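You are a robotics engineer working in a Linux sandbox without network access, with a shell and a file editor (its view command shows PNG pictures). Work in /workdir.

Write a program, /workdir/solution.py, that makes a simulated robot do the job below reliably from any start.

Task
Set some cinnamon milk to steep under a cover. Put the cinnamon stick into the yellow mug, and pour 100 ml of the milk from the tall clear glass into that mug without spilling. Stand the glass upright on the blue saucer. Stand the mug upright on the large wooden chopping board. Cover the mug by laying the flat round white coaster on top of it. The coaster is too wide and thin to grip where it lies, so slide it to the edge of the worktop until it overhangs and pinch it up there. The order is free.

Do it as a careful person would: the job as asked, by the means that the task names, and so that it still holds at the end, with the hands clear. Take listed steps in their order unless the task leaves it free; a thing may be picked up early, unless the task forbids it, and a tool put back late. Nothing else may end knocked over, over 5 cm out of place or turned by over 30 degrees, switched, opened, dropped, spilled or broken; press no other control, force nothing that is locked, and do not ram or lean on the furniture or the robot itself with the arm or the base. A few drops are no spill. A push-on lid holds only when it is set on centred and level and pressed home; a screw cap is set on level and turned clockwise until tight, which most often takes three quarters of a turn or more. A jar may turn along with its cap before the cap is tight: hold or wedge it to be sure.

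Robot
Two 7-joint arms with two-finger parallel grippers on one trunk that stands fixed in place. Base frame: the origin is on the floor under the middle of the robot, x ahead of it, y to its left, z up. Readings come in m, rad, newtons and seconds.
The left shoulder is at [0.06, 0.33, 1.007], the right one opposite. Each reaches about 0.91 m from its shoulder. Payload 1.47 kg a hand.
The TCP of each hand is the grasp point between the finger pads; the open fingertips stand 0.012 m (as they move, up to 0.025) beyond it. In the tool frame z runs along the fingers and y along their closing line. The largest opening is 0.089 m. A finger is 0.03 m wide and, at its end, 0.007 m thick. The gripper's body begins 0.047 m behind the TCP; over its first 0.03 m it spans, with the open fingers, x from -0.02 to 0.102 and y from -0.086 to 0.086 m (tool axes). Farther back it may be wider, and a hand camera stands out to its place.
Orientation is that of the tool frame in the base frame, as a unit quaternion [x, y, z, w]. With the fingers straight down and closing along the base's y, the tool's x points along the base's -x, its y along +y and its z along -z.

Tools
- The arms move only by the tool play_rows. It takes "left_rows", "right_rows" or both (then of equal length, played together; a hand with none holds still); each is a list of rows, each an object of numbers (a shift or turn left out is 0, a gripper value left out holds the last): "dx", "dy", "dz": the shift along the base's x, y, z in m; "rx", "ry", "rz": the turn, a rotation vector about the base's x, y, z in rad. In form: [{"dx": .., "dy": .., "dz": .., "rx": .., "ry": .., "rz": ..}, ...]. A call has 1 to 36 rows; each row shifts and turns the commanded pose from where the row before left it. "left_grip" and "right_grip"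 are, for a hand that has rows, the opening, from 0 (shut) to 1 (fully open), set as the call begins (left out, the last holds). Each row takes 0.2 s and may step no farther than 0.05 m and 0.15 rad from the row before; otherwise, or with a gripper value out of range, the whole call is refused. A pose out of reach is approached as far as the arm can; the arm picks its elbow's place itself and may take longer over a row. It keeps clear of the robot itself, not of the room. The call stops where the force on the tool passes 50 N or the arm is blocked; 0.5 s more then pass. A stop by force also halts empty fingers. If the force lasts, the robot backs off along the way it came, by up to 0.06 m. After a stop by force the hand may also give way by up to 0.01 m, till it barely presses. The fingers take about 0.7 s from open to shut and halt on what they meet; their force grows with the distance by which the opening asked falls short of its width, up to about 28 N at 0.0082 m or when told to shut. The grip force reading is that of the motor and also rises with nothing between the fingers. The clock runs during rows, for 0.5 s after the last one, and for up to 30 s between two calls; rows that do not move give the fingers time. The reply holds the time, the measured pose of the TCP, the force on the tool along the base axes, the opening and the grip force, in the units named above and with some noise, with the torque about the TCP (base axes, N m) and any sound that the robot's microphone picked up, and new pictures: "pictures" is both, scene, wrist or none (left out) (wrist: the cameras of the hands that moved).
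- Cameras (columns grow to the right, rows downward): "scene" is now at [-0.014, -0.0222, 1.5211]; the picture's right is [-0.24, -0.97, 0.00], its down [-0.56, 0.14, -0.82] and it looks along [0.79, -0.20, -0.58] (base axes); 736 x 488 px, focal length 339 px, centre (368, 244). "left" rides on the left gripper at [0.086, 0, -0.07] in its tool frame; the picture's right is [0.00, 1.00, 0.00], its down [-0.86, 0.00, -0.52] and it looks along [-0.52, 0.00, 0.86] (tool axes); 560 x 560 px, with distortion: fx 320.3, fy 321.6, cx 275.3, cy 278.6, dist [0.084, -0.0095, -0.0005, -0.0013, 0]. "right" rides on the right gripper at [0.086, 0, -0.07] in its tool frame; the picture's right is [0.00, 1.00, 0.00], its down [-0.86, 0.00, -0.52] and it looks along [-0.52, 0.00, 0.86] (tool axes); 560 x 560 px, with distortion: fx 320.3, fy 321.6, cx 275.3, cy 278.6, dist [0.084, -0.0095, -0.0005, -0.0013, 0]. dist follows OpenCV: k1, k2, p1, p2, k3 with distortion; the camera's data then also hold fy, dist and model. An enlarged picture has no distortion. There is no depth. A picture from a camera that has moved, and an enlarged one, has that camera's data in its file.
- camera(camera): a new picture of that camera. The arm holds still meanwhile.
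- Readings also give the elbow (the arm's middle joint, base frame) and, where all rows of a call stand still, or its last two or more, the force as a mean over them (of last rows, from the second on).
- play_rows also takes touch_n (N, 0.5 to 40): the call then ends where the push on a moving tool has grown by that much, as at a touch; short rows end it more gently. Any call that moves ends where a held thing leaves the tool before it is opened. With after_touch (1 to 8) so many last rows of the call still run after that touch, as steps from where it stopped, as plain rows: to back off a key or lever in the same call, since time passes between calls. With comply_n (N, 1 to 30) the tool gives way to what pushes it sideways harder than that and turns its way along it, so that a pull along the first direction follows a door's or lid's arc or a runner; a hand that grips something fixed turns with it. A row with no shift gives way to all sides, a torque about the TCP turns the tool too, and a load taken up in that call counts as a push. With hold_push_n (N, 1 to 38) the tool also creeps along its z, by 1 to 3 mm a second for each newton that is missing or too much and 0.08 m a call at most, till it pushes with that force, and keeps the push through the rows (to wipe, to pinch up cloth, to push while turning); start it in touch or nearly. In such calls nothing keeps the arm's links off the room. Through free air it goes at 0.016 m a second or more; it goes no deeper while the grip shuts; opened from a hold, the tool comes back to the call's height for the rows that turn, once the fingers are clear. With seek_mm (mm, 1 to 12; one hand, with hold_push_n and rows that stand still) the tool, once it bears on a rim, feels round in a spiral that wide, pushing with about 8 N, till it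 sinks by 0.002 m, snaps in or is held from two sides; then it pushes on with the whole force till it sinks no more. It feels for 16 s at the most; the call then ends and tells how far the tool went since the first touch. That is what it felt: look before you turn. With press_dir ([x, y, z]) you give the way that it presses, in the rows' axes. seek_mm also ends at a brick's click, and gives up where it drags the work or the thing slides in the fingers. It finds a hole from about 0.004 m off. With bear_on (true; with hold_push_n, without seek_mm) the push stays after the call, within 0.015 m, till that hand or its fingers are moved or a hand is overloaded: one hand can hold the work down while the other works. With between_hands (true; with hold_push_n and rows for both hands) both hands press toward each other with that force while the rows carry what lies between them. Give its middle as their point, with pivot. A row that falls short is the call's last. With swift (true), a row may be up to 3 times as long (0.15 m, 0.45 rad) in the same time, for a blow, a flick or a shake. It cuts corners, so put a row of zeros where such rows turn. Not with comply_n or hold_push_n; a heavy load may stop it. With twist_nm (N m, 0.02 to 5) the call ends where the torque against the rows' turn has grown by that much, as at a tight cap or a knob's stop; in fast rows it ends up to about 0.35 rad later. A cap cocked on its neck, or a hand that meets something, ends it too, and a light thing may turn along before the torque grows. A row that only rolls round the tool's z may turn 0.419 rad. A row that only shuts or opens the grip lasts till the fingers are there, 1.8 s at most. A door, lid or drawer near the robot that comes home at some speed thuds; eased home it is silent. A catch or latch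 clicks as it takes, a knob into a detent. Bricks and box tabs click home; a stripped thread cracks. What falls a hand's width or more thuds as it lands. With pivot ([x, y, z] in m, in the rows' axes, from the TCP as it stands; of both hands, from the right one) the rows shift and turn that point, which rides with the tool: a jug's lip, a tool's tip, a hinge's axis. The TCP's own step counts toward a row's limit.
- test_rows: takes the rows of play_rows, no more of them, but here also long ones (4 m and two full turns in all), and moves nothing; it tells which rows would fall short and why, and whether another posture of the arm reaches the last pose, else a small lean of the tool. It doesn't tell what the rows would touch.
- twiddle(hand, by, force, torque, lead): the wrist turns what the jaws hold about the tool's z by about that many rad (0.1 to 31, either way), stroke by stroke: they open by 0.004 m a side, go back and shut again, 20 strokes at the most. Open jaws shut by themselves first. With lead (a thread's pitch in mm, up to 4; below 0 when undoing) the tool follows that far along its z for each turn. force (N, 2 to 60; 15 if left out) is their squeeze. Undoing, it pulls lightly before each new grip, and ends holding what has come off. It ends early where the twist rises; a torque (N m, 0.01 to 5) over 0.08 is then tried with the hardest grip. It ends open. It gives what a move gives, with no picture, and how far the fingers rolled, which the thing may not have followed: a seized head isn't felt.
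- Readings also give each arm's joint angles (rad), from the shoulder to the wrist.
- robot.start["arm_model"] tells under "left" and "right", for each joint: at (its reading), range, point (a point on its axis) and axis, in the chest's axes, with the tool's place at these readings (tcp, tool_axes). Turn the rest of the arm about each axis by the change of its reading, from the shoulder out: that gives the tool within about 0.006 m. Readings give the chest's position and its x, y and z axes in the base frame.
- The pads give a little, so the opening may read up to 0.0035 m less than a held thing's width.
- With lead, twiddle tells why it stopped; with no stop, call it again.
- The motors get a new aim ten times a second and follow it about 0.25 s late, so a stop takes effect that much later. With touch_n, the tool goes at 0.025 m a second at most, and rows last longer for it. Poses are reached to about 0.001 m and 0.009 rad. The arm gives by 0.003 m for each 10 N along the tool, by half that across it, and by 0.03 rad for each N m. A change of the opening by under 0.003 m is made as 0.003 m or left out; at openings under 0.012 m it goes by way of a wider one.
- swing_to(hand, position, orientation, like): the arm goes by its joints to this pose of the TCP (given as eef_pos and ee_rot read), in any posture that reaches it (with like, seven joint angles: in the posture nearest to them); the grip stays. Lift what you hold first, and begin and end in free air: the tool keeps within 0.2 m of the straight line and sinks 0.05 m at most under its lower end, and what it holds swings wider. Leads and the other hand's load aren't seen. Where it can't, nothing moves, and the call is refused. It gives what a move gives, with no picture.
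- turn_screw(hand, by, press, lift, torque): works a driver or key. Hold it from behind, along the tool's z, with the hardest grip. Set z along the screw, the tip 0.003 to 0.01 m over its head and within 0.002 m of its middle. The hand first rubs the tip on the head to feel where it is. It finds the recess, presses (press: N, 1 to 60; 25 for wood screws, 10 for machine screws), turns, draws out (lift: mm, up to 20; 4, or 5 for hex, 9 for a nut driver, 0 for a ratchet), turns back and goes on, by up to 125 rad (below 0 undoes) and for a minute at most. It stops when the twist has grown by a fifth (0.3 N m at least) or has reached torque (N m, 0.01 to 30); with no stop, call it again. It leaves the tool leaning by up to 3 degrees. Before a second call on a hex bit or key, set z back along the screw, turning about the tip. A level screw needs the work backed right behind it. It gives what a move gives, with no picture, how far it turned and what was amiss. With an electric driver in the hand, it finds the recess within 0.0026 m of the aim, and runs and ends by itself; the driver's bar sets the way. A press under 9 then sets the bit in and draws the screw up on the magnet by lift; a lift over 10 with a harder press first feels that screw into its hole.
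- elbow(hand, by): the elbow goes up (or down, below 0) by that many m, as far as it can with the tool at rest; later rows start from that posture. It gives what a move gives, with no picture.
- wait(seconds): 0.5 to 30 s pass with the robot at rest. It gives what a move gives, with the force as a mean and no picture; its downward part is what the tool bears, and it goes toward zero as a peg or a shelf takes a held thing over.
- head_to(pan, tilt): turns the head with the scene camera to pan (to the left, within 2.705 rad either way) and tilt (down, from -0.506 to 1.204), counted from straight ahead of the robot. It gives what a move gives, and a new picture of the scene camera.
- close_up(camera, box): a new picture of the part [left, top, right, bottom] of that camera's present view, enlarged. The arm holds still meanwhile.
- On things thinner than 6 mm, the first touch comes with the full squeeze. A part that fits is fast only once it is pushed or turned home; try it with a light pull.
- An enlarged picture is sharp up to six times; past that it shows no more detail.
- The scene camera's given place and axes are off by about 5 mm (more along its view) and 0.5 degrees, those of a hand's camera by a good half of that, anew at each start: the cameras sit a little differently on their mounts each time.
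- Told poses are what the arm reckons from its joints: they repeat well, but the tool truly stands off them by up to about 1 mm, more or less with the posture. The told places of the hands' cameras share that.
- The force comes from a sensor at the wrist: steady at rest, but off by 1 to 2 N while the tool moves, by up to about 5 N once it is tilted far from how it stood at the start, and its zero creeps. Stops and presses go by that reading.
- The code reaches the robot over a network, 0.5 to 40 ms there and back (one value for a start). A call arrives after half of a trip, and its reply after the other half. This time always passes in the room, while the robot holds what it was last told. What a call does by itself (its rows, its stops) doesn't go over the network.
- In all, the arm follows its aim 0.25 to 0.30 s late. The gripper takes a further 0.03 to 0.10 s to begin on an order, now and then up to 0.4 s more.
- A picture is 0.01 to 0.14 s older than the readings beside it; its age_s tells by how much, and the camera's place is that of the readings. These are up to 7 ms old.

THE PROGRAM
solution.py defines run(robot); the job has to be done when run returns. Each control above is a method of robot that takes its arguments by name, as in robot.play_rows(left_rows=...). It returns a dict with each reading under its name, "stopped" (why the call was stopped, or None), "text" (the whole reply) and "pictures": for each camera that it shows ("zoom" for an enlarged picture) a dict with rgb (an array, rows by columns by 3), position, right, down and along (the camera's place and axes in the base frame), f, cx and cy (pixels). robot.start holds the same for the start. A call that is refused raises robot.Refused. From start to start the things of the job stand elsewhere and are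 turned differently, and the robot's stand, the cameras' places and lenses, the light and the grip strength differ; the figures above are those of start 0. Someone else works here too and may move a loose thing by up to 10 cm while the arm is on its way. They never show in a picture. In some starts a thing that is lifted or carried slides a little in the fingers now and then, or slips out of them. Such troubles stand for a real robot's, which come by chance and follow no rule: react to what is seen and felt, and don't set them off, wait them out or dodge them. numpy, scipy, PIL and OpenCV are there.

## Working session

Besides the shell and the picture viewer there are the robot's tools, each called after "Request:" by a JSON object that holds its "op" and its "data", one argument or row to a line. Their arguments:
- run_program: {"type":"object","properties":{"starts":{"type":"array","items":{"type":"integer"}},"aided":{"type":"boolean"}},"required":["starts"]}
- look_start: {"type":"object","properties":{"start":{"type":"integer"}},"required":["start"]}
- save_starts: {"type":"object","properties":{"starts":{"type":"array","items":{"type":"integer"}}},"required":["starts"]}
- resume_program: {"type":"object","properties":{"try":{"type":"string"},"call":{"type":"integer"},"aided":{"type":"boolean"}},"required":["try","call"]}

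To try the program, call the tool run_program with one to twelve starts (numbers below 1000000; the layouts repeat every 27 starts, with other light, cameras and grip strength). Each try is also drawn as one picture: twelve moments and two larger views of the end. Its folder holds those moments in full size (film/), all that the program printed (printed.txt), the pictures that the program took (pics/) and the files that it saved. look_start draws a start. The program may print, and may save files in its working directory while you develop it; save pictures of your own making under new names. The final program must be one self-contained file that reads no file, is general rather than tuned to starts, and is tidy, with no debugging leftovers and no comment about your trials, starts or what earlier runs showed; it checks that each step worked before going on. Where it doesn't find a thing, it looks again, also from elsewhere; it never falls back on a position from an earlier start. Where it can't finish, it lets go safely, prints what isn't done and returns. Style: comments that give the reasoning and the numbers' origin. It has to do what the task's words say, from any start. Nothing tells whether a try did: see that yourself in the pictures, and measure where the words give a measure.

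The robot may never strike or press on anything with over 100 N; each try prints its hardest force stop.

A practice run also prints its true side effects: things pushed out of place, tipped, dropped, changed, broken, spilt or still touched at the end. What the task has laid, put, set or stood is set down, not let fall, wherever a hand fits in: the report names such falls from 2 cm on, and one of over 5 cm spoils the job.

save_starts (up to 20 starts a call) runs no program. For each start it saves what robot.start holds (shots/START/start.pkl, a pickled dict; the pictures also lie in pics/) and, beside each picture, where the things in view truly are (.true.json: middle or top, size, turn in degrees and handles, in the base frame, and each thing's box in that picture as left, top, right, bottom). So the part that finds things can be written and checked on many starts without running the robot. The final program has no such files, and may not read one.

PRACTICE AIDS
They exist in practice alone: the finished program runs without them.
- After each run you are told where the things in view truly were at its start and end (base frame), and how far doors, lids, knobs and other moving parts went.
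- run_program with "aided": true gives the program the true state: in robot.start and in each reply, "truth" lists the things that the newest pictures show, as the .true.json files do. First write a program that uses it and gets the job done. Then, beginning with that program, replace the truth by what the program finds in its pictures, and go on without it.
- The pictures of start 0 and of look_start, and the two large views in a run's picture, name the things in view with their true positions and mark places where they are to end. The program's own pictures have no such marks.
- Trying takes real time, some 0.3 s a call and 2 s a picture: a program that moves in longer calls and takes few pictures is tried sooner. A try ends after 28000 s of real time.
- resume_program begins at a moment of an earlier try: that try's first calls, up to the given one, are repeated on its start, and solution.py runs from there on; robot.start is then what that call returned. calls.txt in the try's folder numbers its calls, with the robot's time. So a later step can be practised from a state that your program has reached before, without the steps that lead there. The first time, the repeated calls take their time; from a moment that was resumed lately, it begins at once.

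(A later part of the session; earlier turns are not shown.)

View /workdir/v/m0.png

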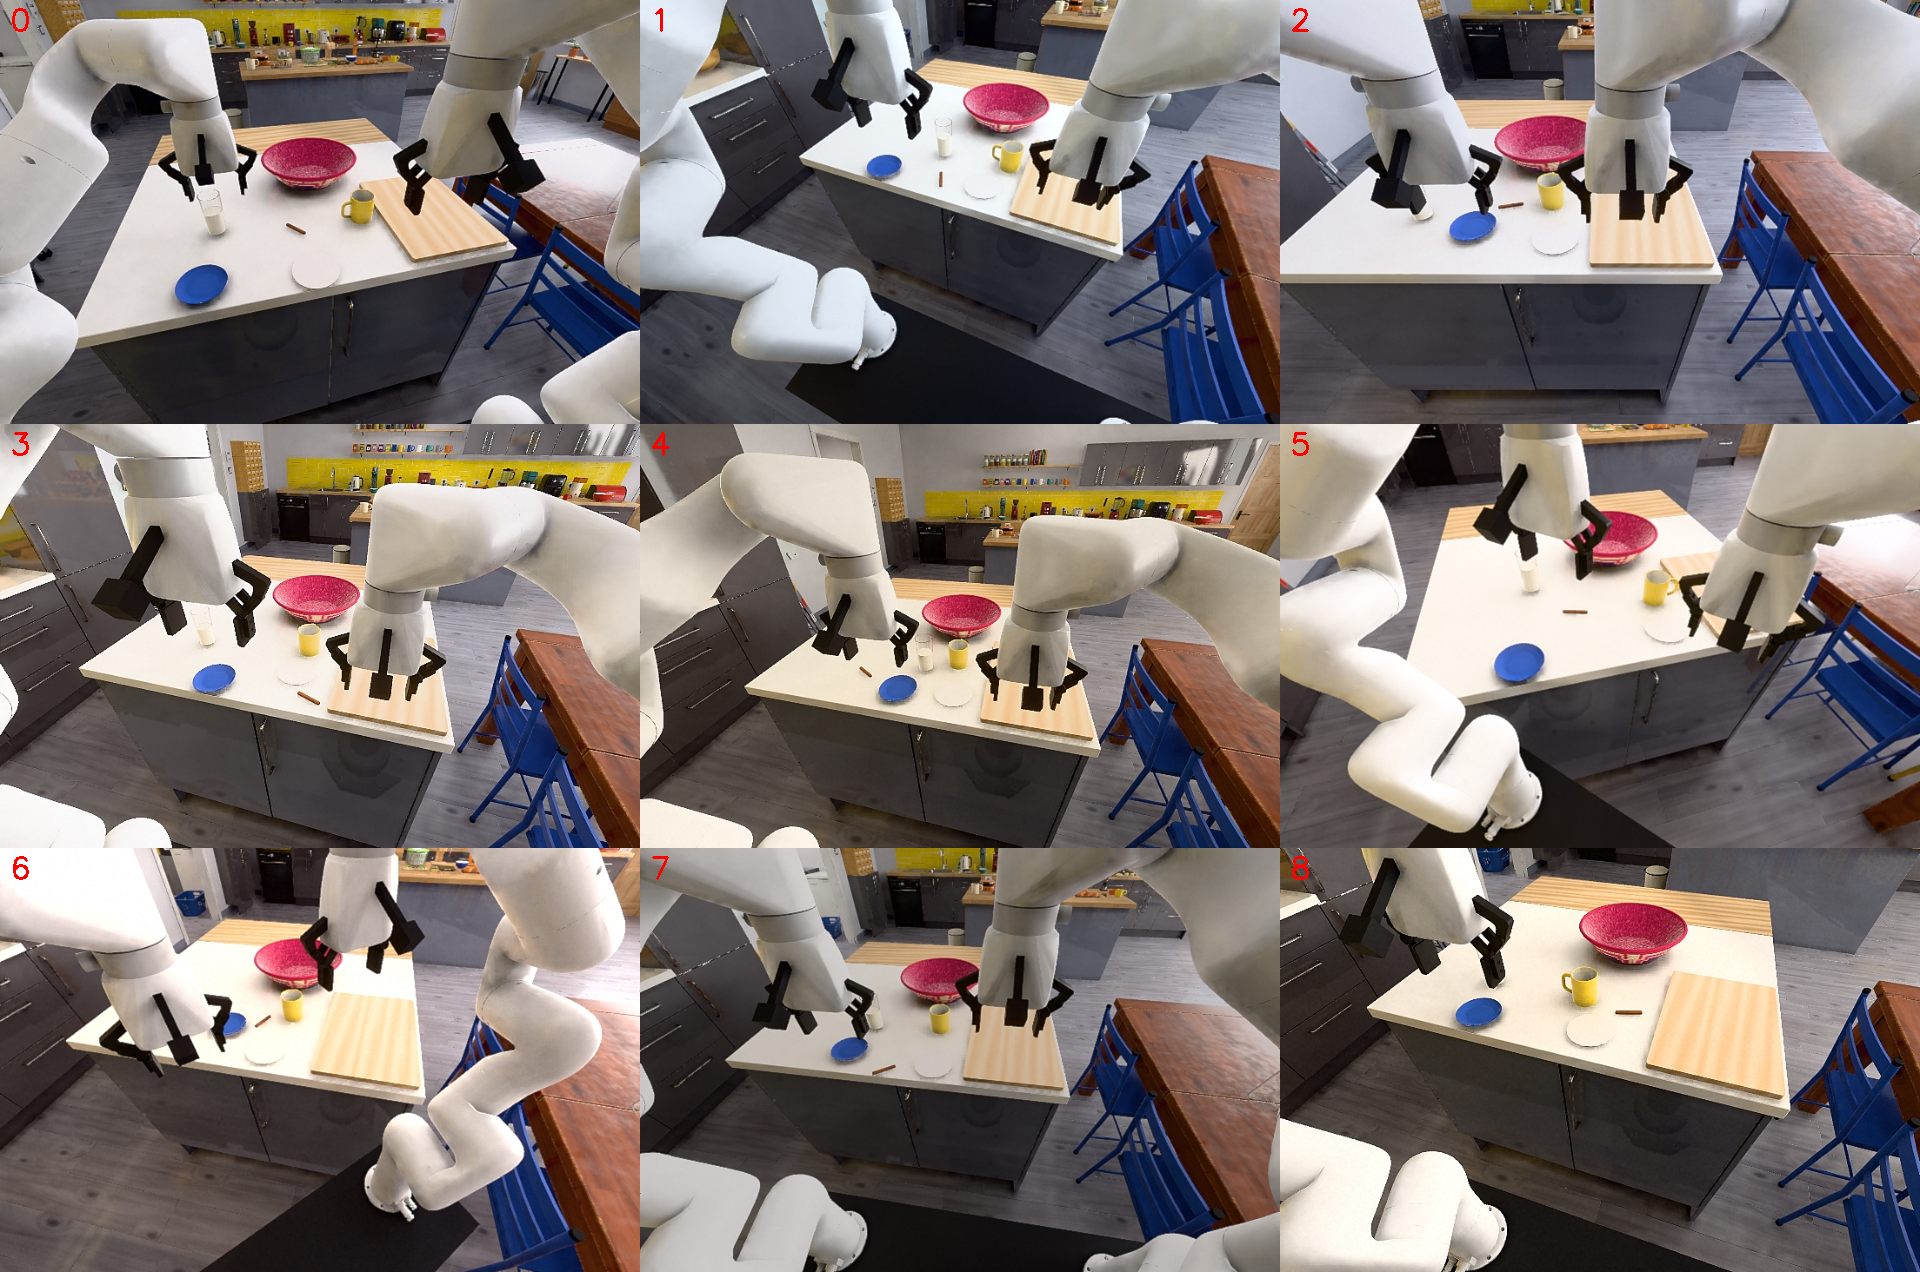

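View /workdir/v/m1.png

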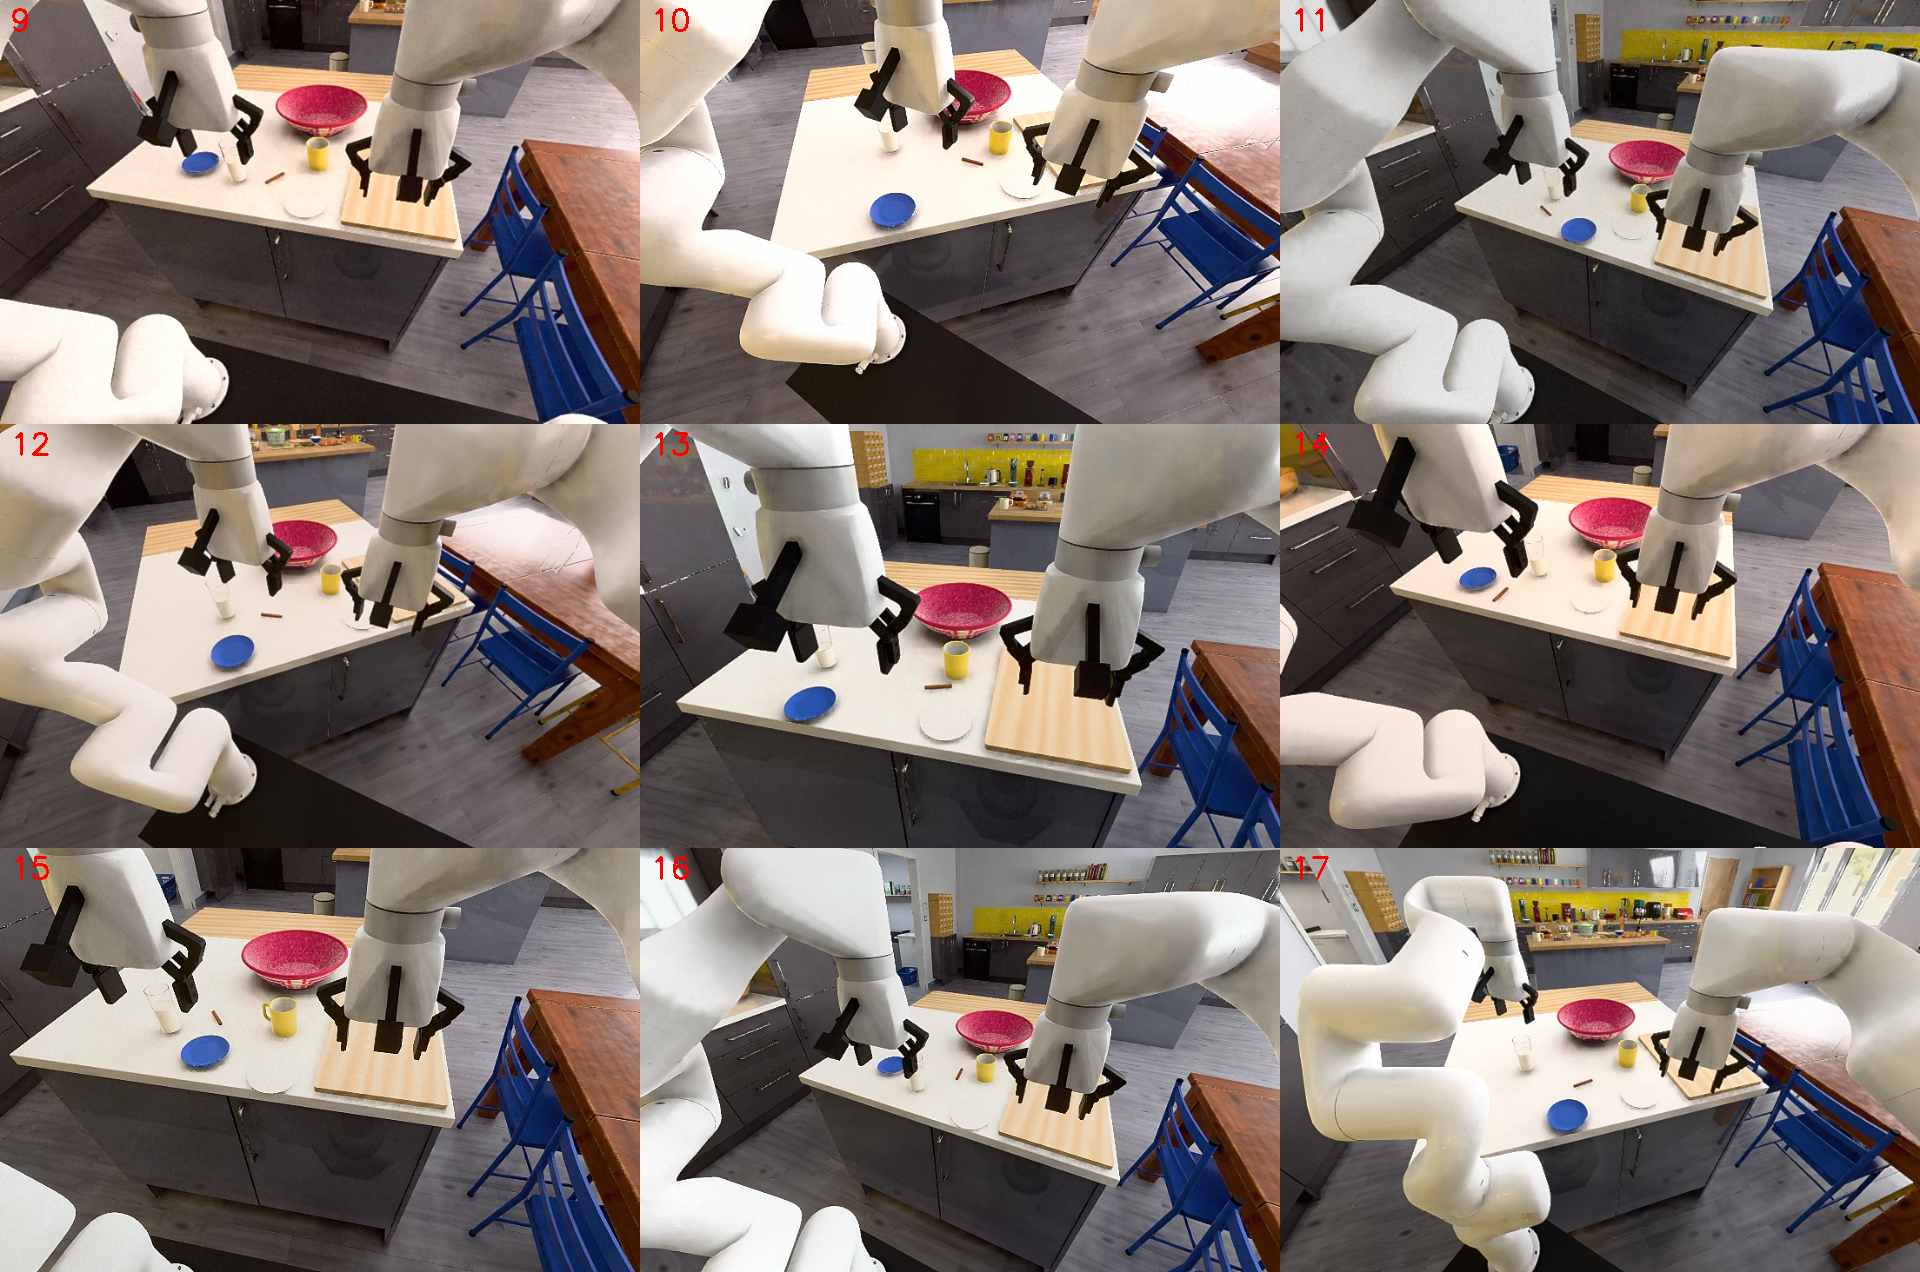

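View /workdir/v/m2.png

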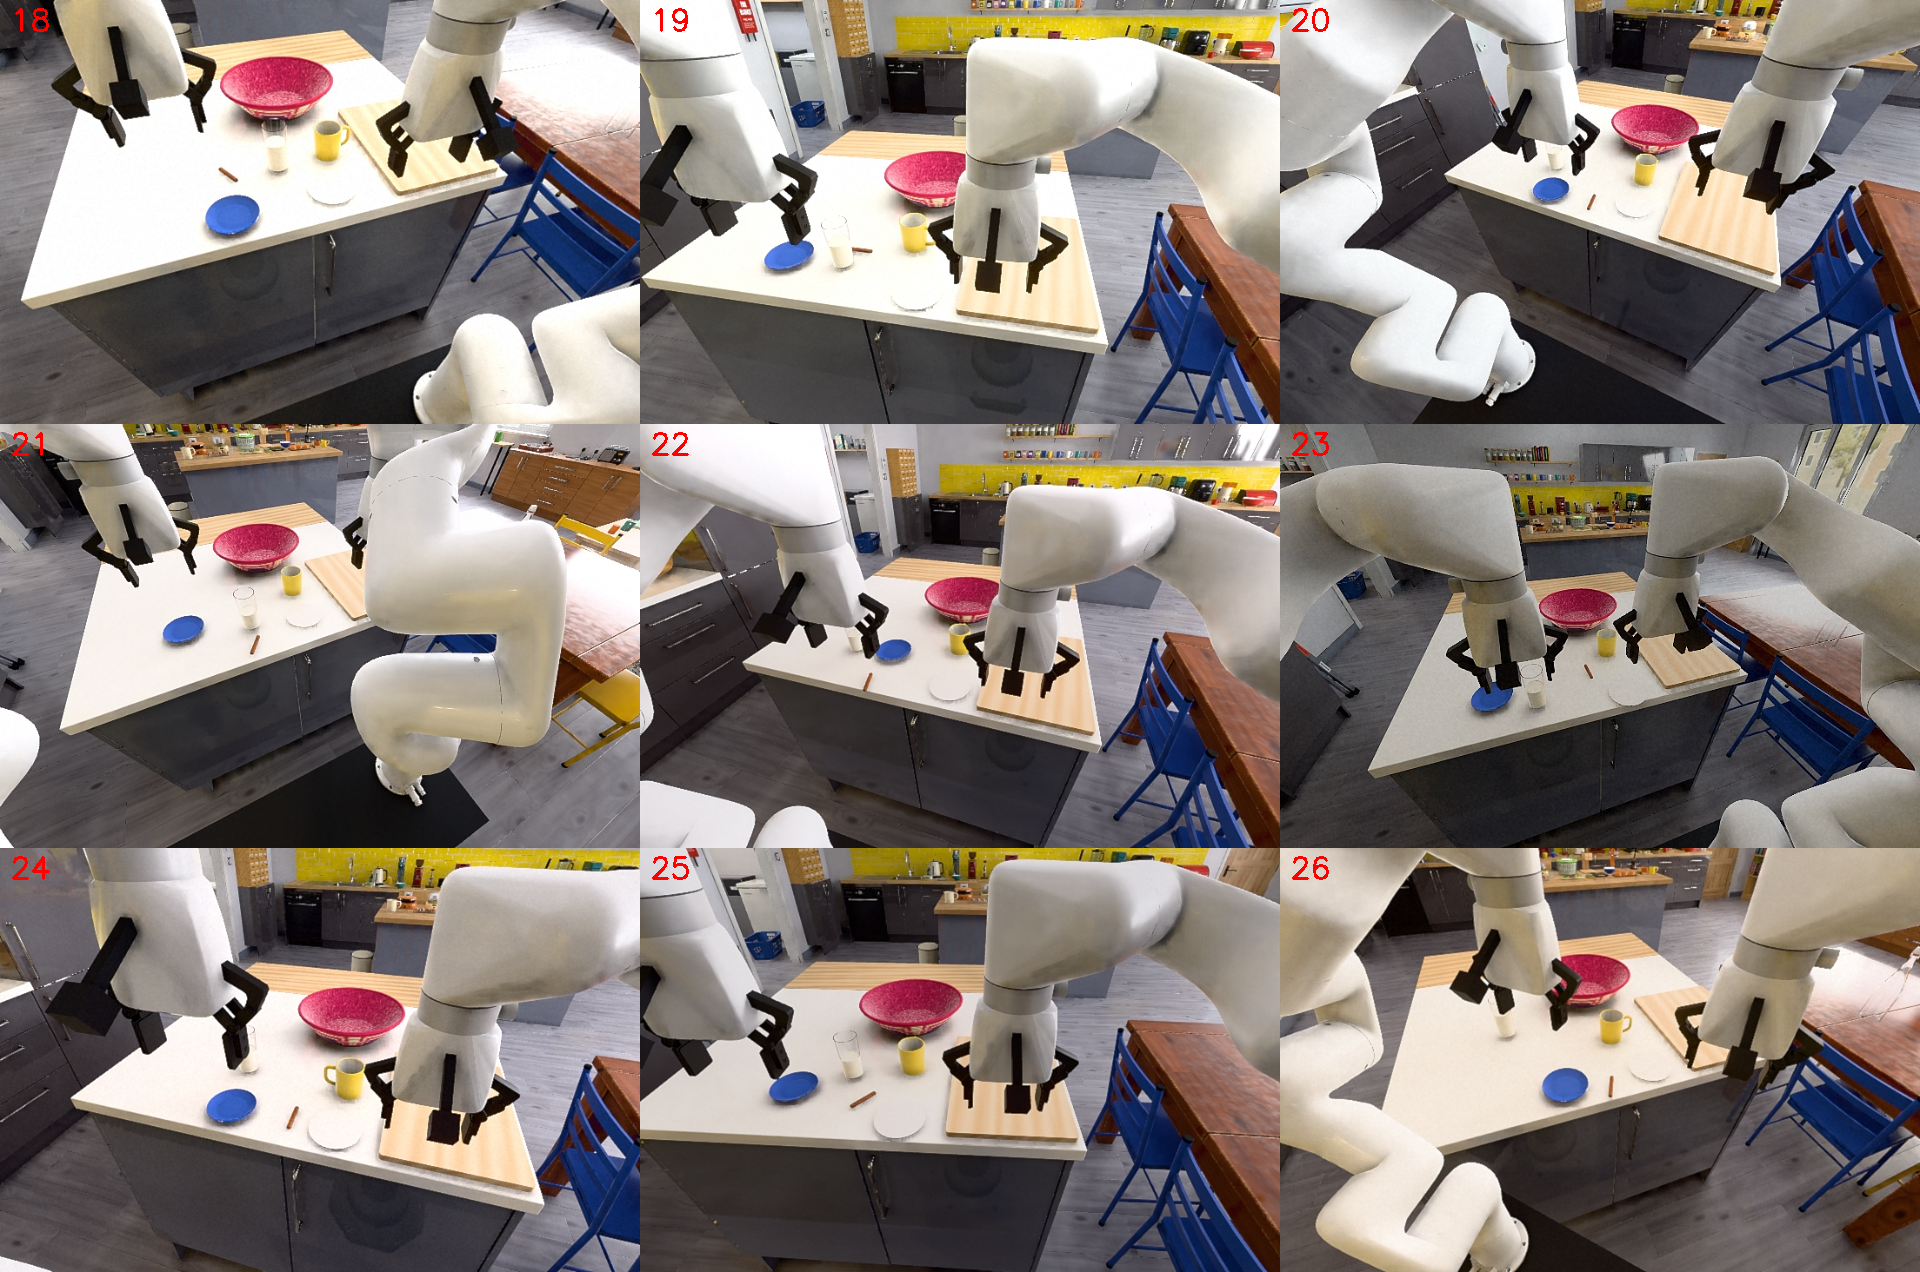

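```bash
cd /workdir; python3 - <<'E'
import pickle,numpy as np
from scipy.spatial.transform import Rotation as Rot
np.set_printoptions(precision=4,suppress=True,linewidth=150)
for i in (0,5):
  s=pickle.load(open(f'shots/{i}/start.pkl','rb'))
  for h in ('left','right'):
    m=s['arm_model'][h]
    P=np.array(m['point']);A=np.array(m['axis']);A/=np.linalg.norm(A,axis=1)[:,None]
    tcp=np.array(m['tcp']);Rt=np.array(m['tool_axes']).T
    P=P.copy();A=A.copy()
    for j in range(6,-1,-1):
        R=Rot.from_rotvec(-m['at'][j]*A[j]).as_matrix()
        for k in range(j+1,7):
            P[k]=P[j]+R@(P[k]-P[j]);A[k]=R@A[k]
        tcp=P[j]+R@(tcp-P[j]);Rt=R@Rt
    print(h);print(np.hstack([P,A]));print(tcp);print(Rt)
for i in range(30):
  s=pickle.load(open(f'shots/{i}/start.pkl','rb'))
  p=s['pictures']
  print(i,s['left_joint angles'],s['right_joint angles'],p['scene']['f'],p['scene'].get('dist'),p['left']['f'],p['left'].get('dist',np.zeros(1))[0],p['left']['rgb'].shape,p['scene']['rgb'].shape)
E
```

```text
left
[[ 0.06    0.33    0.      0.      0.     -1.    ]
 [ 0.06    0.33    0.     -0.      1.      0.    ]
 [ 0.06    0.33    0.293   0.      0.     -1.    ]
 [ 0.1126  0.33    0.293  -0.      1.      0.0001]
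 [ 0.035   0.33    0.6354 -0.      0.0001 -1.    ]
 [ 0.035   0.33    0.6354  0.      1.      0.0001]
 [-0.041   0.33    0.7324  0.      0.0001 -1.    ]]
[-0.041   0.3299  0.8822]
[[-1.      0.     -0.    ]
 [-0.     -1.     -0.0001]
 [-0.     -0.0001  1.    ]]
right
[[ 0.06   -0.33    0.      0.      0.      1.    ]
 [ 0.06   -0.33    0.     -0.0001  1.      0.    ]
 [ 0.06   -0.33    0.293  -0.     -0.      1.    ]
 [ 0.1125 -0.33    0.293   0.      1.     -0.    ]
 [ 0.0349 -0.33    0.6355 -0.     -0.      1.    ]
 [ 0.0349 -0.33    0.6355  0.0001  1.      0.    ]
 [-0.0411 -0.33    0.7325 -0.0001  0.      1.    ]]
[-0.0411 -0.3301  0.8823]
[[-1.     -0.0001 -0.0001]
 [ 0.0001 -1.      0.    ]
 [-0.0001  0.      1.    ]]
left
[[ 0.06    0.33    0.      0.      0.     -1.    ]
 [ 0.06    0.33    0.     -0.0001  1.      0.    ]
 [ 0.06    0.33    0.293   0.     -0.     -1.    ]
 [ 0.1125  0.33    0.293  -0.      1.      0.    ]
 [ 0.0349  0.33    0.6354  0.0001 -0.     -1.    ]
 [ 0.0349  0.33    0.6354  0.      1.     -0.    ]
 [-0.0411  0.33    0.7324  0.0002 -0.     -1.    ]]
[-0.0411  0.33    0.8822]
[[-1.     -0.0001 -0.0002]
 [ 0.0001 -1.      0.    ]
 [-0.0002  0.      1.    ]]
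right
[[ 0.06   -0.33    0.      0.      0.      1.    ]
 [ 0.06   -0.33    0.     -0.      1.      0.    ]
 [ 0.06   -0.33    0.293  -0.0001 -0.0001  1.    ]
 [ 0.1125 -0.3299  0.293  -0.0001  1.      0.    ]
 [ 0.035  -0.33    0.6356 -0.     -0.      1.    ]
 [ 0.035  -0.33    0.6356 -0.0001  1.      0.    ]
 [-0.0409 -0.33    0.7325 -0.     -0.      1.    ]]
[-0.0408 -0.3299  0.8823]
[[-1.      0.0001 -0.    ]
 [-0.0001 -1.     -0.    ]
 [-0.     -0.      1.    ]]
0 [0.394, 0.553, 0.401, 0.548, -0.234, 2.066, -2.512] [1.562, -0.707, -0.464, 1.456, -0.4, 2.299, -2.217] 338.8 None 320.3 0.084 (560, 560, 3) (488, 736, 3)
1 [1.007, -0.583, -0.325, 1.482, -0.22, 2.206, -2.541] [0.754, -0.176, 0.08, 1.511, 0.014, 1.806, -2.306] 283.9 None 320.3 0.084 (560, 560, 3) (488, 736, 3)
2 [0.925, -0.45, -0.304, 1.6, -0.141, 1.969, -2.546] [0.77, -0.113, 0.073, 1.349, 0.009, 1.904, -2.297] 351.1 None 320.3 0.084 (560, 560, 3) (488, 736, 3)
3 [1.042, -0.431, -0.211, 1.222, -0.122, 2.339, -2.375] [0.813, -0.058, 0.093, 1.388, 0.005, 1.813, -2.232] 318.0 None 320.3 0.084 (560, 560, 3) (488, 736, 3)
4 [1.176, -0.555, -0.415, 1.546, -0.25, 2.096, -2.45] [0.792, -0.131, 0.072, 1.466, 0.01, 1.806, -2.276] 287.9 None 320.3 0.084 (560, 560, 3) (488, 736, 3)
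5 [1.33, -0.709, -0.394, 1.513, -0.33, 2.271, -2.334] [0.953, 0.03, 0.007, 1.288, 0.0, 1.826, -2.183] 331.0 None 320.3 0.084 (560, 560, 3) (488, 736, 3)
6 [0.876, 0.007, 0.068, 1.314, -0.002, 1.822, -2.196] [1.306, -0.682, -0.382, 1.459, -0.321, 2.302, -2.358] 297.0 None 320.3 0.084 (560, 560, 3) (488, 736, 3)
7 [1.363, -0.728, -0.436, 1.641, -0.342, 2.154, -2.306] [0.791, -0.014, 0.077, 1.15, 0.0, 2.004, -2.272] 278.5 None 320.3 0.084 (560, 560, 3) (488, 736, 3)
8 [1.168, -0.703, -0.346, 1.552, -0.284, 2.243, -2.423] [1.304, -0.937, -0.637, 1.703, -0.618, 2.169, -2.632] 358.8 None 320.3 0.084 (560, 560, 3) (488, 736, 3)
9 [1.03, -0.583, -0.347, 1.613, -0.215, 2.073, -2.51] [0.763, -0.161, 0.082, 1.494, 0.014, 1.806, -2.295] 311.6 None 320.3 0.084 (560, 560, 3) (488, 736, 3)
10 [0.866, -0.653, -0.271, 1.679, -0.187, 2.089, -2.587] [0.819, 0.051, 0.157, 1.262, -0.009, 1.829, -2.166] 310.5 None 320.3 0.084 (560, 560, 3) (488, 736, 3)
11 [1.042, -0.581, -0.344, 1.511, -0.227, 2.173, -2.519] [0.846, -0.049, 0.068, 1.377, 0.005, 1.815, -2.229] 274.4 None 320.3 0.084 (560, 560, 3) (488, 736, 3)
12 [1.335, -0.784, -0.394, 1.66, -0.34, 2.199, -2.299] [0.749, 0.084, 0.258, 1.223, -0.023, 1.838, -2.14] 290.4 None 320.3 0.084 (560, 560, 3) (488, 736, 3)
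13 [0.798, -0.389, -0.103, 1.257, -0.051, 2.271, -2.471] [0.663, -0.066, 0.164, 1.206, 0.012, 2.002, -2.309] 370.1 None 320.3 0.084 (560, 560, 3) (488, 736, 3)
14 [0.869, -0.56, -0.12, 1.393, -0.086, 2.304, -2.433] [0.841, -0.037, 0.079, 1.363, 0.003, 1.815, -2.22] 302.8 None 320.3 0.084 (560, 560, 3) (488, 736, 3)
15 [1.658, -0.717, -0.471, 1.408, -0.433, 2.344, -2.162] [0.757, -0.051, 0.131, 1.314, 0.007, 1.878, -2.251] 368.7 None 320.3 0.084 (560, 560, 3) (488, 736, 3)
16 [1.042, -0.66, -0.323, 1.553, -0.244, 2.208, -2.503] [0.761, 0.03, 0.169, 1.182, -0.007, 1.93, -2.213] 279.2 None 320.3 0.084 (560, 560, 3) (488, 736, 3)
17 [-0.756, -0.187, 0.202, 1.419, 0.035, 1.904, 2.592] [0.846, 0.3, 0.042, 0.927, -0.014, 1.913, -2.253] 277.0 None 320.3 0.084 (560, 560, 3) (488, 736, 3)
18 [0.581, 0.166, 0.168, 0.888, -0.03, 2.091, -2.41] [1.173, -0.805, -0.363, 1.798, -0.3, 2.096, -2.382] 382.4 None 320.3 0.084 (560, 560, 3) (488, 736, 3)
19 [1.14, -0.641, -0.34, 1.435, -0.271, 2.3, -2.464] [0.955, 0.021, 0.0, 1.297, -0.002, 1.824, -2.187] 375.7 None 320.3 0.084 (560, 560, 3) (488, 736, 3)
20 [1.206, -0.656, -0.401, 1.62, -0.283, 2.122, -2.41] [0.756, -0.051, 0.096, 1.201, 0.005, 1.99, -2.29] 293.3 None 320.3 0.084 (560, 560, 3) (488, 736, 3)
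21 [0.51, 0.421, 0.216, 0.583, -0.105, 2.145, -2.489] [-1.283, -0.613, 0.614, 1.593, 0.38, 2.037, 2.562] 281.5 None 320.3 0.084 (560, 560, 3) (488, 736, 3)
22 [1.15, -0.703, -0.347, 1.583, -0.279, 2.213, -2.431] [0.918, 0.005, 0.028, 1.314, 0.0, 1.82, -2.196] 305.6 None 320.3 0.084 (560, 560, 3) (488, 736, 3)
23 [0.819, -0.026, 0.073, 1.244, 0.002, 1.923, -2.25] [1.155, -0.578, -0.408, 1.625, -0.246, 2.044, -2.445] 277.1 None 320.3 0.084 (560, 560, 3) (488, 736, 3)
24 [0.927, -0.431, -0.161, 1.234, -0.093, 2.332, -2.426] [0.766, -0.155, 0.082, 1.492, 0.012, 1.806, -2.293] 376.6 None 320.3 0.084 (560, 560, 3) (488, 736, 3)
25 [1.236, -0.644, -0.384, 1.475, -0.295, 2.258, -2.407] [0.749, -0.173, 0.087, 1.506, 0.016, 1.806, -2.302] 362.3 None 320.3 0.084 (560, 560, 3) (488, 736, 3)
26 [1.396, -0.761, -0.403, 1.583, -0.356, 2.248, -2.274] [0.885, -0.031, 0.021, 1.29, 0.002, 1.883, -2.238] 326.5 None 320.3 0.084 (560, 560, 3) (488, 736, 3)
27 [0.494, 0.412, 0.278, 0.642, -0.127, 2.098, -2.456] [0.909, -0.44, -0.152, 1.333, -0.082, 2.241, -2.423] 311.5 None 320.3 0.084 (560, 560, 3) (488, 736, 3)
28 [1.004, -0.525, -0.183, 1.428, -0.115, 2.227, -2.37] [0.737, -0.028, 0.133, 1.197, 0.003, 1.972, -2.271] 289.5 None 320.3 0.084 (560, 560, 3) (488, 736, 3)
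29 [0.918, -0.59, -0.298, 1.693, -0.182, 2.009, -2.553] [0.665, -0.019, 0.168, 1.079, 0.003, 2.082, -2.307] 318.3 None 320.3 0.084 (560, 560, 3) (488, 736, 3)
```

```bash
cd /workdir; cat > solution.py <<'E'
import os, sys, time
import numpy as np
def run(robot):
    print(os.getcwd(), os.path.exists('/workdir/shots'), sys.version, os.cpu_count())
    t=time.process_time(); a=np.random.rand(800,800); np.linalg.svd(a); print('svd',time.process_time()-t)
    print(robot.start.get('truth'))
    print([k for k in dir(robot) if not k.startswith('_')])
    def show(r):
        print({k:v for k,v in r.items() if k not in('pictures','text','truth')}); print('TEXT',r['text']); print()
    show(robot.wait(seconds=1))
    for i in range(6):
        r=robot.wait(seconds=2); print(r['time_s'],r['left_force'],r['right_force'],r['left_ft_torque'])
    show(robot.test_rows(left_rows=[{'dx':0.1},{'dx':0.3},{'dx':0.3}]))
    show(robot.test_rows(left_rows=[{'dy':0.1},{'dy':0.3}]))
    for i in range(5):
        r=robot.play_rows(left_rows=[{'dy':0.04}]*2); print(r['time_s'],r['left_eef_pos'],r['left_joint angles'],r['left_elbow'])
    for i in range(5):
        r=robot.play_rows(left_rows=[{'dy':-0.04}]*2); print(r['time_s'],r['left_eef_pos'],r['left_joint angles'],r['left_elbow'])
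    show(r)
    show(robot.elbow(hand='left',by=-0.05))
    for i in range(3):
        r=robot.play_rows(left_rows=[{}]*5); print(r['time_s'],r['left_eef_pos'],r['left_joint angles'],r['left_elbow'])
    r=robot.play_rows(left_rows=[{'dy':0.04}]*3,pictures='both');show(r)
    print(r.get('truth'))
    r=robot.close_up(camera='left',box=[200,280,400,480]); show(r); print({k:(v if k!='rgb' else v.shape) for k,v in r['pictures']['zoom'].items()})
    r=robot.close_up(camera='scene',box=[200,200,300,300]); print({k:(v if k!='rgb' else v.shape) for k,v in r['pictures']['zoom'].items()})
    r=robot.close_up(camera='scene',box=[0,0,736,488]); print({k:(v if k!='rgb' else v.shape) for k,v in r['pictures']['zoom'].items()})
    r=robot.head_to(pan=0,tilt=0.8); show(r); print({k:(v if k!='rgb' else v.shape) for k,v in r['pictures']['scene'].items()})
    r=robot.camera(camera='left'); show(r)
E
```

```text
(no output)
```

Request:
{"op": "run_program", "data": {
  "starts": [0],
  "aided": true
}}

```text
start 0: the program ran to its end; ended at 36 s after 29 calls; force stops 0; side effects: none; picture: runs/003_start0/film.png
truly, at the start (base frame, m): cinnamon stick middle [0.726, -0.132, 0.915], turned 39.0 degrees; yellow mug middle [0.73, -0.339, 0.956], turned 99.0 degrees; tall glass middle [0.78, 0.113, 0.98], turned 17.0 degrees; saucer middle [0.555, 0.144, 0.919], turned -108.0 degrees; large chopping board top [0.715, -0.585, 0.928], turned 0.0 degrees; coaster middle [0.536, -0.153, 0.913], turned 73.0 degrees
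truly, at the end (base frame, m): cinnamon stick middle [0.726, -0.132, 0.915], turned 39.0 degrees; yellow mug middle [0.73, -0.339, 0.956], turned 99.0 degrees; tall glass middle [0.78, 0.113, 0.98], turned 17.0 degrees; saucer middle [0.555, 0.144, 0.919], turned -108.0 degrees; large chopping board top [0.715, -0.585, 0.928], turned 0.0 degrees; coaster middle [0.536, -0.153, 0.913], turned 73.0 degrees
 'cx': 211.4, 'cy': 2.6, 'age_s': 0.042, 'rgb': (560, 560, 3)}
{'position': array([-0.014 , -0.0221,  1.5211]), 'right': array([-2.440e-01, -9.698e-01,  1.000e-04]), 'down': array([-0.5619,  0.1413, -0.8151]), 'along': array([ 0.7904, -0.1989, -0.5794]), 'f': 1653.5, 'cx': 943.8, 'cy': 214.7, 'age_s': 0.048, 'rgb': (488, 736, 3)}
{'position': array([-0.0139, -0.0221,  1.5211]), 'right': array([-2.440e-01, -9.698e-01,  1.000e-04]), 'down': array([-0.5619,  0.1413, -0.815 ]), 'along': array([ 0.7904, -0.1989, -0.5794]), 'f': 338.8, 'cx': 368.0, 'cy': 244.0, 'age_s': 0.021, 'rgb': (488, 736, 3)}
{'stopped': None, 'time_s': 35.7, 'left_eef_pos': [0.5188, 0.1695, 1.2124], 'left_ee_rot': [-0.001, 1.0, 0.0, -0.001], 'left_force': [0.0, -0.3, 0.1], 'left_ft_torque': [0.05, 0.0, 0.01], 'left_gripper_width': 0.0888, 'left_finger_force': 0.1, 'left_joint angles': [-0.565, 0.449, 1.407, 1.066, -0.478, 1.955, -2.506], 'left_elbow': [0.2019, 0.358, 1.267], 'right_eef_pos': [0.2777, -0.2757, 1.2944], 'right_ee_rot': [0.0, 1.0, 0.0, 0.0], 'right_force': [-0.3, 0.0, 0.2], 'right_ft_torque': [0.01, -0.04, 0.0], 'right_gripper_width': 0.0888, 'right_finger_force': 0.0, 'right_joint angles': [1.562, -0.707, -0.464, 1.456, -0.4, 2.297, -2.218], 'right_elbow': [0.0819, -0.4852, 1.26], 'chest position': [-0.0001, -0.0, 1.0071], 'chest axes': [[1.0, 0.0, 0.0], [0.0, 1.0, 0.0], [0.0, 0.0, 1.0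]], 'head pan, tilt': [0.0, 0.799]}
TEXT time_s: 35.7
left_eef_pos: [0.5188, 0.1695, 1.2124]
left_ee_rot: [-0.001, 1.0, 0.0, -0.001]
left_force: [0.0, -0.3, 0.1]
left_ft_torque: [0.05, 0.0, 0.01]
left_gripper_width: 0.0888
left_finger_force: 0.1
left_joint angles: [-0.565, 0.449, 1.407, 1.066, -0.478, 1.955, -2.506]
left_elbow: [0.2019, 0.358, 1.267]
right_eef_pos: [0.2777, -0.2757, 1.2944]
right_ee_rot: [0.0, 1.0, 0.0, 0.0]
right_force: [-0.3, 0.0, 0.2]
right_ft_torque: [0.01, -0.04, 0.0]
right_gripper_width: 0.0888
right_finger_force: 0.0
right_joint angles: [1.562, -0.707, -0.464, 1.456, -0.4, 2.297, -2.218]
right_elbow: [0.0819, -0.4852, 1.26]
chest position: [-0.0001, -0.0, 1.0071]
chest axes: [[1.0, 0.0, 0.0], [0.0, 1.0, 0.0], [0.0, 0.0, 1.0]]
head pan, tilt: [0.0, 0.799]

{'position': array([-0.0189,  0.    ,  1.5054]), 'right': array([ 8.e-04, -1.e+00,  0.e+00]), 'down': array([-7.167e-01, -6.000e-04, -6.973e-01]), 'along': array([ 6.973e-01,  6.000e-04, -7.167e-01]), 'f': 338.8, 'cx': 368.0, 'cy': 244.0, 'age_s': 0.034, 'rgb': (488, 736, 3)}
{'stopped': None, 'taken': ''}
TEXT taken
```

```bash
cd /workdir; ls -R runs/003_start0 | head -40; cut -c1-600 runs/003_start0/printed.txt | grep -v -E '^(left_|right_|chest|head)' | head -70; cat runs/003_start0/calls.txt | cut -c1-150 | head
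```

```text
runs/003_start0:
calls.txt
film
film.png
pics
printed.txt
solution.py

runs/003_start0/film:
00_0s.png
01_7s.png
02_7s.png
03_12s.png
04_17s.png
05_22s.png
06_22s.png
07_28s.png
08_34s.png
09_36s.png
10_36s.png
11_36s.png

runs/003_start0/pics:
000_left.json
000_left.png
000_right.json
000_right.png
000_scene.json
000_scene.png
029_left.json
029_left.png
029_scene.json
029_scene.png
030_zoom.json
030_zoom.png
031_zoom.json
031_zoom.png
032_zoom.json
032_zoom.png
033_scene.json
/workdir/runs/003_start0 True 3.13.15 (main, Aug  5 2026, 12:25:43) [GCC 15.3.0] 2
svd 0.178472207
[{'name': 'cinnamon stick', 'centre': [0.726, -0.132, 0.915], 'size': [0.08, 0.012, 0.01], 'yaw': 39.0, 'tilt': 0, 'foot_top_z': [0.91, 0.92]}, {'name': 'yellow mug', 'centre': [0.73, -0.339, 0.956], 'size': [0.117, 0.078, 0.092], 'yaw': 99.0, 'tilt': 0, 'foot_top_z': [0.91, 1.002], 'handles': [[0.722, -0.288, 0.962]]}, {'name': 'tall glass', 'centre': [0.78, 0.113, 0.98], 'size': [0.064, 0.061, 0.14], 'yaw': 17.0, 'tilt': 0, 'foot_top_z': [0.91, 1.05]}, {'name': 'saucer', 'centre': [0.555, 0.144, 0.919], 'size': [0.13, 0.124, 0.018], 'yaw': -108.0, 'tilt': 0, 'foot_top_z': [0.91, 0.928]}, {'n
['Refused', 'start']
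{'stopped': None, 'time_s': 1.7, 'left_eef_pos': [0.5192, 0.0498, 1.2125], 'left_ee_rot': [-0.001, 1.0, 0.0, -0.001], 'left_force': [-0.2, 0.1, -0.1], 'left_mean force': [-0.01, -0.02, -0.02], 'left_ft_torque': [-0.01, -0.03, 0.0], 'left_gripper_width': 0.0888, 'left_finger_force': 0.0, 'left_joint angles': [0.394, 0.553, 0.401, 0.548, -0.234, 2.066, -2.512], 'left_elbow': [0.2321, 0.2358, 1.2309], 'right_eef_pos': [0.2776, -0.2759, 1.2944], 'right_ee_rot': [0.0, 1.0, 0.0, 0.0], 'right_force': [0.0, 0.0, 0.0], 'right_mean force': [-0.02, 0.0, -0.03], 'right_ft_torque': [0.0, 0.0, 0.0], 'right_
TEXT time_s: 1.7

4.3 [-0.1, -0.1, 0.2] [0.0, 0.0, 0.0] [0.01, -0.01, 0.0]
6.8 [-0.1, -0.2, 0.1] [0.0, 0.0, -0.2] [0.03, -0.01, 0.0]
9.3 [0.0, 0.0, 0.1] [-0.1, -0.1, -0.3] [0.0, 0.0, 0.0]
11.9 [-0.2, 0.0, 0.0] [-0.1, -0.1, 0.0] [0.0, -0.03, 0.0]
14.4 [-0.1, -0.2, 0.1] [-0.2, 0.0, 0.1] [0.04, -0.02, 0.0]
16.9 [-0.3, -0.1, -0.1] [-0.1, -0.1, -0.2] [0.02, -0.03, 0.0]
{'stopped': None, 'left hand would fall short': 'row 1, 2, 3 (row 1: the arm is stretched; short by 0.096 m and 0.0 rad; no clear posture reaches the last pose from here)'}
TEXT left hand would fall short: row 1, 2, 3 (row 1: the arm is stretched; short by 0.096 m and 0.0 rad; no clear posture reaches the last pose from here)

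{'stopped': None, 'every row is in reach': ''}
TEXT every row is in reach

18.0 [0.5184, 0.1294, 1.2123] [0.119, 0.271, 0.407, 0.993, -0.108, 1.899, -2.665] [0.182, 0.2949, 1.276]
19.0 [0.5186, 0.209, 1.2125] [-0.037, 0.14, 0.342, 1.159, -0.044, 1.852, -2.852] [0.1501, 0.316, 1.2901]
19.9 [0.5184, 0.2896, 1.2131] [-0.152, 0.079, 0.258, 1.229, -0.017, 1.838, -3.039] [0.135, 0.3279, 1.295]
21.2 [0.519, 0.3689, 1.2141] [-1.187, 0.223, 1.337, 1.22, -0.225, 1.861, -3.063] [0.1359, 0.3819, 1.2901]
22.2 [0.5189, 0.4492, 1.2127] [-1.272, 0.469, 1.56, 1.131, -0.504, 1.955, -3.061] [0.1491, 0.442, 1.2681]
23.2 [0.519, 0.3699, 1.2122] [-1.236, 0.401, 1.602, 1.21, -0.428, 1.916, -2.92] [0.147, 0.4189, 1.2769]
24.2 [0.519, 0.2904, 1.2127] [-1.058, 0.365, 1.553, 1.208, -0.387, 1.906, -2.775] [0.1572, 0.3959, 1.28]
25.1 [0.5191, 0.2102, 1.2118] [-0.747, 0.386, 1.431, 1.14, -0.407, 1.92, -2.611] [0.181, 0.371, 1.2759]
26.1 [0.5191, 0.1305, 1.2124] [-0.344, 0.478, 1.285, 0.965, -0.501, 1.984, -2.447] [0.2157, 0.333, 1.2599]
27.1 [0.5194, 0.0506, 1.2126] [0.23, 0.665, 1.066, 0.496, -0.702, 2.154, -2.384] [0.2449, 0.239, 1.222]
{'stopped': None, 'time_s': 27.1, 'left_eef_pos': [0.5194, 0.0506, 1.2126], 'left_ee_rot': [-0.002, 1.0, -0.001, -0.001], 'left_force': [0.4, 0.6, 0.1], 'left_ft_torque': [-0.06, 0.04, 0.0], 'left_gripper_width': 0.0888, 'left_finger_force': 0.1, 'left_joint angles': [0.23, 0.665, 1.066, 0.496, -0.702, 2.154, -2.384], 'left_elbow': [0.2449, 0.239, 1.222], 'right_eef_pos': [0.2774, -0.2756, 1.2945], 'right_ee_rot': [0.0, 1.0, 0.0, 0.0], 'right_force': [-0.1, 0.4, 0.1], 'right_ft_torque': [-0.05, -0.02, -0.01], 'right_gripper_width': 0.0888, 'right_finger_force': 0.1, 'right_joint angles': [1.56
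TEXT time_s: 27.1
left joints allow a turn about the tool's z of: [0.698, -5.585]

{'stopped': None, 'time_s': 28.4, 'left_eef_pos': [0.5188, 0.0493, 1.2128], 'left_ee_rot': [0.0, 1.0, 0.0, -0.001], 'left_force': [0.1, -0.3, 0.3], 'left_ft_torque': [0.04, 0.01, 0.01], 'left_gripper_width': 0.0888, 'left_finger_force': 0.1, 'left_joint angles': [0.244, 0.679, 1.093, 0.473, -0.737, 2.168, -2.384], 'left_elbow': [0.2449, 0.2359, 1.2201], 'left hand out of reach, approached as far as the arm can': 'row 1', 'right_eef_pos': [0.2776, -0.2759, 1.2944], 'right_ee_rot': [0.0, 1.0, 0.0, 0.0], 'right_force': [-0.3, -0.1, 0.3], 'right_ft_torque': [0.01, -0.05, 0.01], 'right_gripper_widt
TEXT time_s: 28.4
left hand out of reach, approached as far as the arm can: row 1

30.0 [0.5188, 0.0493, 1.2129] [0.244, 0.677, 1.093, 0.473, -0.737, 2.168, -2.384] [0.2449, 0.2359, 1.2201]
31.6 [0.5188, 0.0493, 1.2129] [0.244, 0.677, 1.093, 0.473, -0.737, 2.168, -2.384] [0.2449, 0.2359, 1.2201]
33.1 [0.5188, 0.0493, 1.2129] [0.244, 0.677, 1.093, 0.473, -0.737, 2.168, -2.384] [0.2449, 0.2359, 1.2201]
{'stopped': None, 'time_s': 34.4, 'left_eef_pos': [0.518, 0.1689, 1.2128], 'left_ee_rot': [0.0, 1.0, -0.001, 0.0], 'left_force': [-0.6, 0.3, 0.3], 'left_ft_torque': [-0.05, -0.07, 0.01], 'left_gripper_width': 0.0888, 'left_finger_force': 0.0, 'left_joint angles': [-0.572, 0.445, 1.414, 1.072, -0.475, 1.951, -2.508], 'left_elbow': [0.2001, 0.3588, 1.2681], 'right_eef_pos': [0.2775, -0.276, 1.2944], 'right_ee_rot': [0.0, 1.0, 0.0, 0.0], 'right_force': [-0.2, 0.1, 0.3], 'right_ft_torque': [0.0, -0.02, 0.0], 'right_gripper_width': 0.0888, 'right_finger_force': 0.1, 'right_joint angles': [1.56, -0.
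TEXT time_s: 34.4
left joints allow a turn about the tool's z of: [0.698, -5.76]

[{'name': 'cinnamon stick', 'centre': [0.726, -0.132, 0.915], 'size': [0.08, 0.012, 0.01], 'yaw': 39.0, 'tilt': 0, 'foot_top_z': [0.91, 0.92]}, {'name': 'yellow mug', 'centre': [0.73, -0.339, 0.956], 'size': [0.117, 0.078, 0.092], 'yaw': 99.0, 'tilt': 0, 'foot_top_z': [0.91, 1.002], 'handles': [[0.722, -0.288, 0.962]]}, {'name': 'tall glass', 'centre': [0.78, 0.113, 0.98], 'size': [0.064, 0.061, 0.14], 'yaw': 17.0, 'tilt': 0, 'foot_top_z': [0.91, 1.05]}, {'name': 'saucer', 'centre': [0.555, 0.144, 0.919], 'size': [0.13, 0.124, 0.018], 'yaw': -108.0, 'tilt': 0, 'foot_top_z': [0.91, 0.928]}, {'n
{'stopped': None, '2.83 times; it has an f, cx and cy of its own': ''}
TEXT 2.83 times; it has an f, cx and cy of its own

{'position': array([0.4321, 0.1701, 1.2825]), 'right': array([-0.0029,  1.    , -0.0012]), 'down': array([0.8556, 0.0032, 0.5178]), 'along': array([ 5.178e-01,  5.000e-04, -8.556e-01]), 'f': 905.1, 'cx': 211.4, 'cy': 2.6, 'age_s': 0.042, 'rgb': (560, 560, 3)}
{'position': array([-0.014 , -0.0221,  1.5211]), 'right': array([-2.440e-01, -9.698e-01,  1.000e-04]), 'down': array([-0.5619,  0.1413, -0.8151]), 'along': array([ 0.7904, -0.1989, -0.5794]), 'f': 1653.5, 'cx': 943.8, 'cy': 214.7, 'age_s': 0.048, 'rgb': (488, 736, 3)}
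{'position': array([-0.0139, -0.0221,  1.5211]), 'right': array([-2.440e-01, -9.698e-01,  1.000e-04]), 'down': array([-0.5619,  0.1413, -0.815 ]), 'along': array([ 0.7904, -0.1989, -0.5794]), 'f': 338.8, 'cx': 368.0, 'cy': 244.0, 'age_s': 0.021, 'rgb': (488, 736, 3)}
{'stopped': None, 'time_s': 35.7, 'left_eef_pos': [0.5188, 0.1695, 1.2124], 'left_ee_rot': [-0.001, 1.0, 0.0, -0.001], 'left_force': [0.0, -0.3, 0.1], 'left_ft_torque': [0.05, 0.0, 0.01], 'left_gripper_width': 0.0888, 'left_finger_force': 0.1, 'left_joint angles': [-0.565, 0.449, 1.407, 1.066, -0.478, 1.955, -2.506], 'left_elbow': [0.2019, 0.358, 1.267], 'right_eef_pos': [0.2777, -0.2757, 1.2944], 'right_ee_rot': [0.0, 1.0, 0.0, 0.0], 'right_force': [-0.3, 0.0, 0.2], 'right_ft_torque': [0.01, -0.04, 0.0], 'right_gripper_width': 0.0888, 'right_finger_force': 0.0, 'right_joint angles': [1.562, -
TEXT time_s: 35.7

{'position': array([-0.0189,  0.    ,  1.5054]), 'right': array([ 8.e-04, -1.e+00,  0.e+00]), 'down': array([-7.167e-01, -6.000e-04, -6.973e-01]), 'along': array([ 6.973e-01,  6.000e-04, -7.167e-01]), 'f': 338.8, 'cx': 368.0, 'cy': 244.0, 'age_s': 0.034, 'rgb': (488, 736, 3)}
{'stopped': None, 'taken': ''}
TEXT taken

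1 1.7 s wait
2 4.3 s wait
3 6.8 s wait
4 9.3 s wait
5 11.9 s wait
6 14.4 s wait
7 16.9 s wait
8 17.0 s test_rows
9 17.0 s test_rows
10 18.0 s play_rows
```

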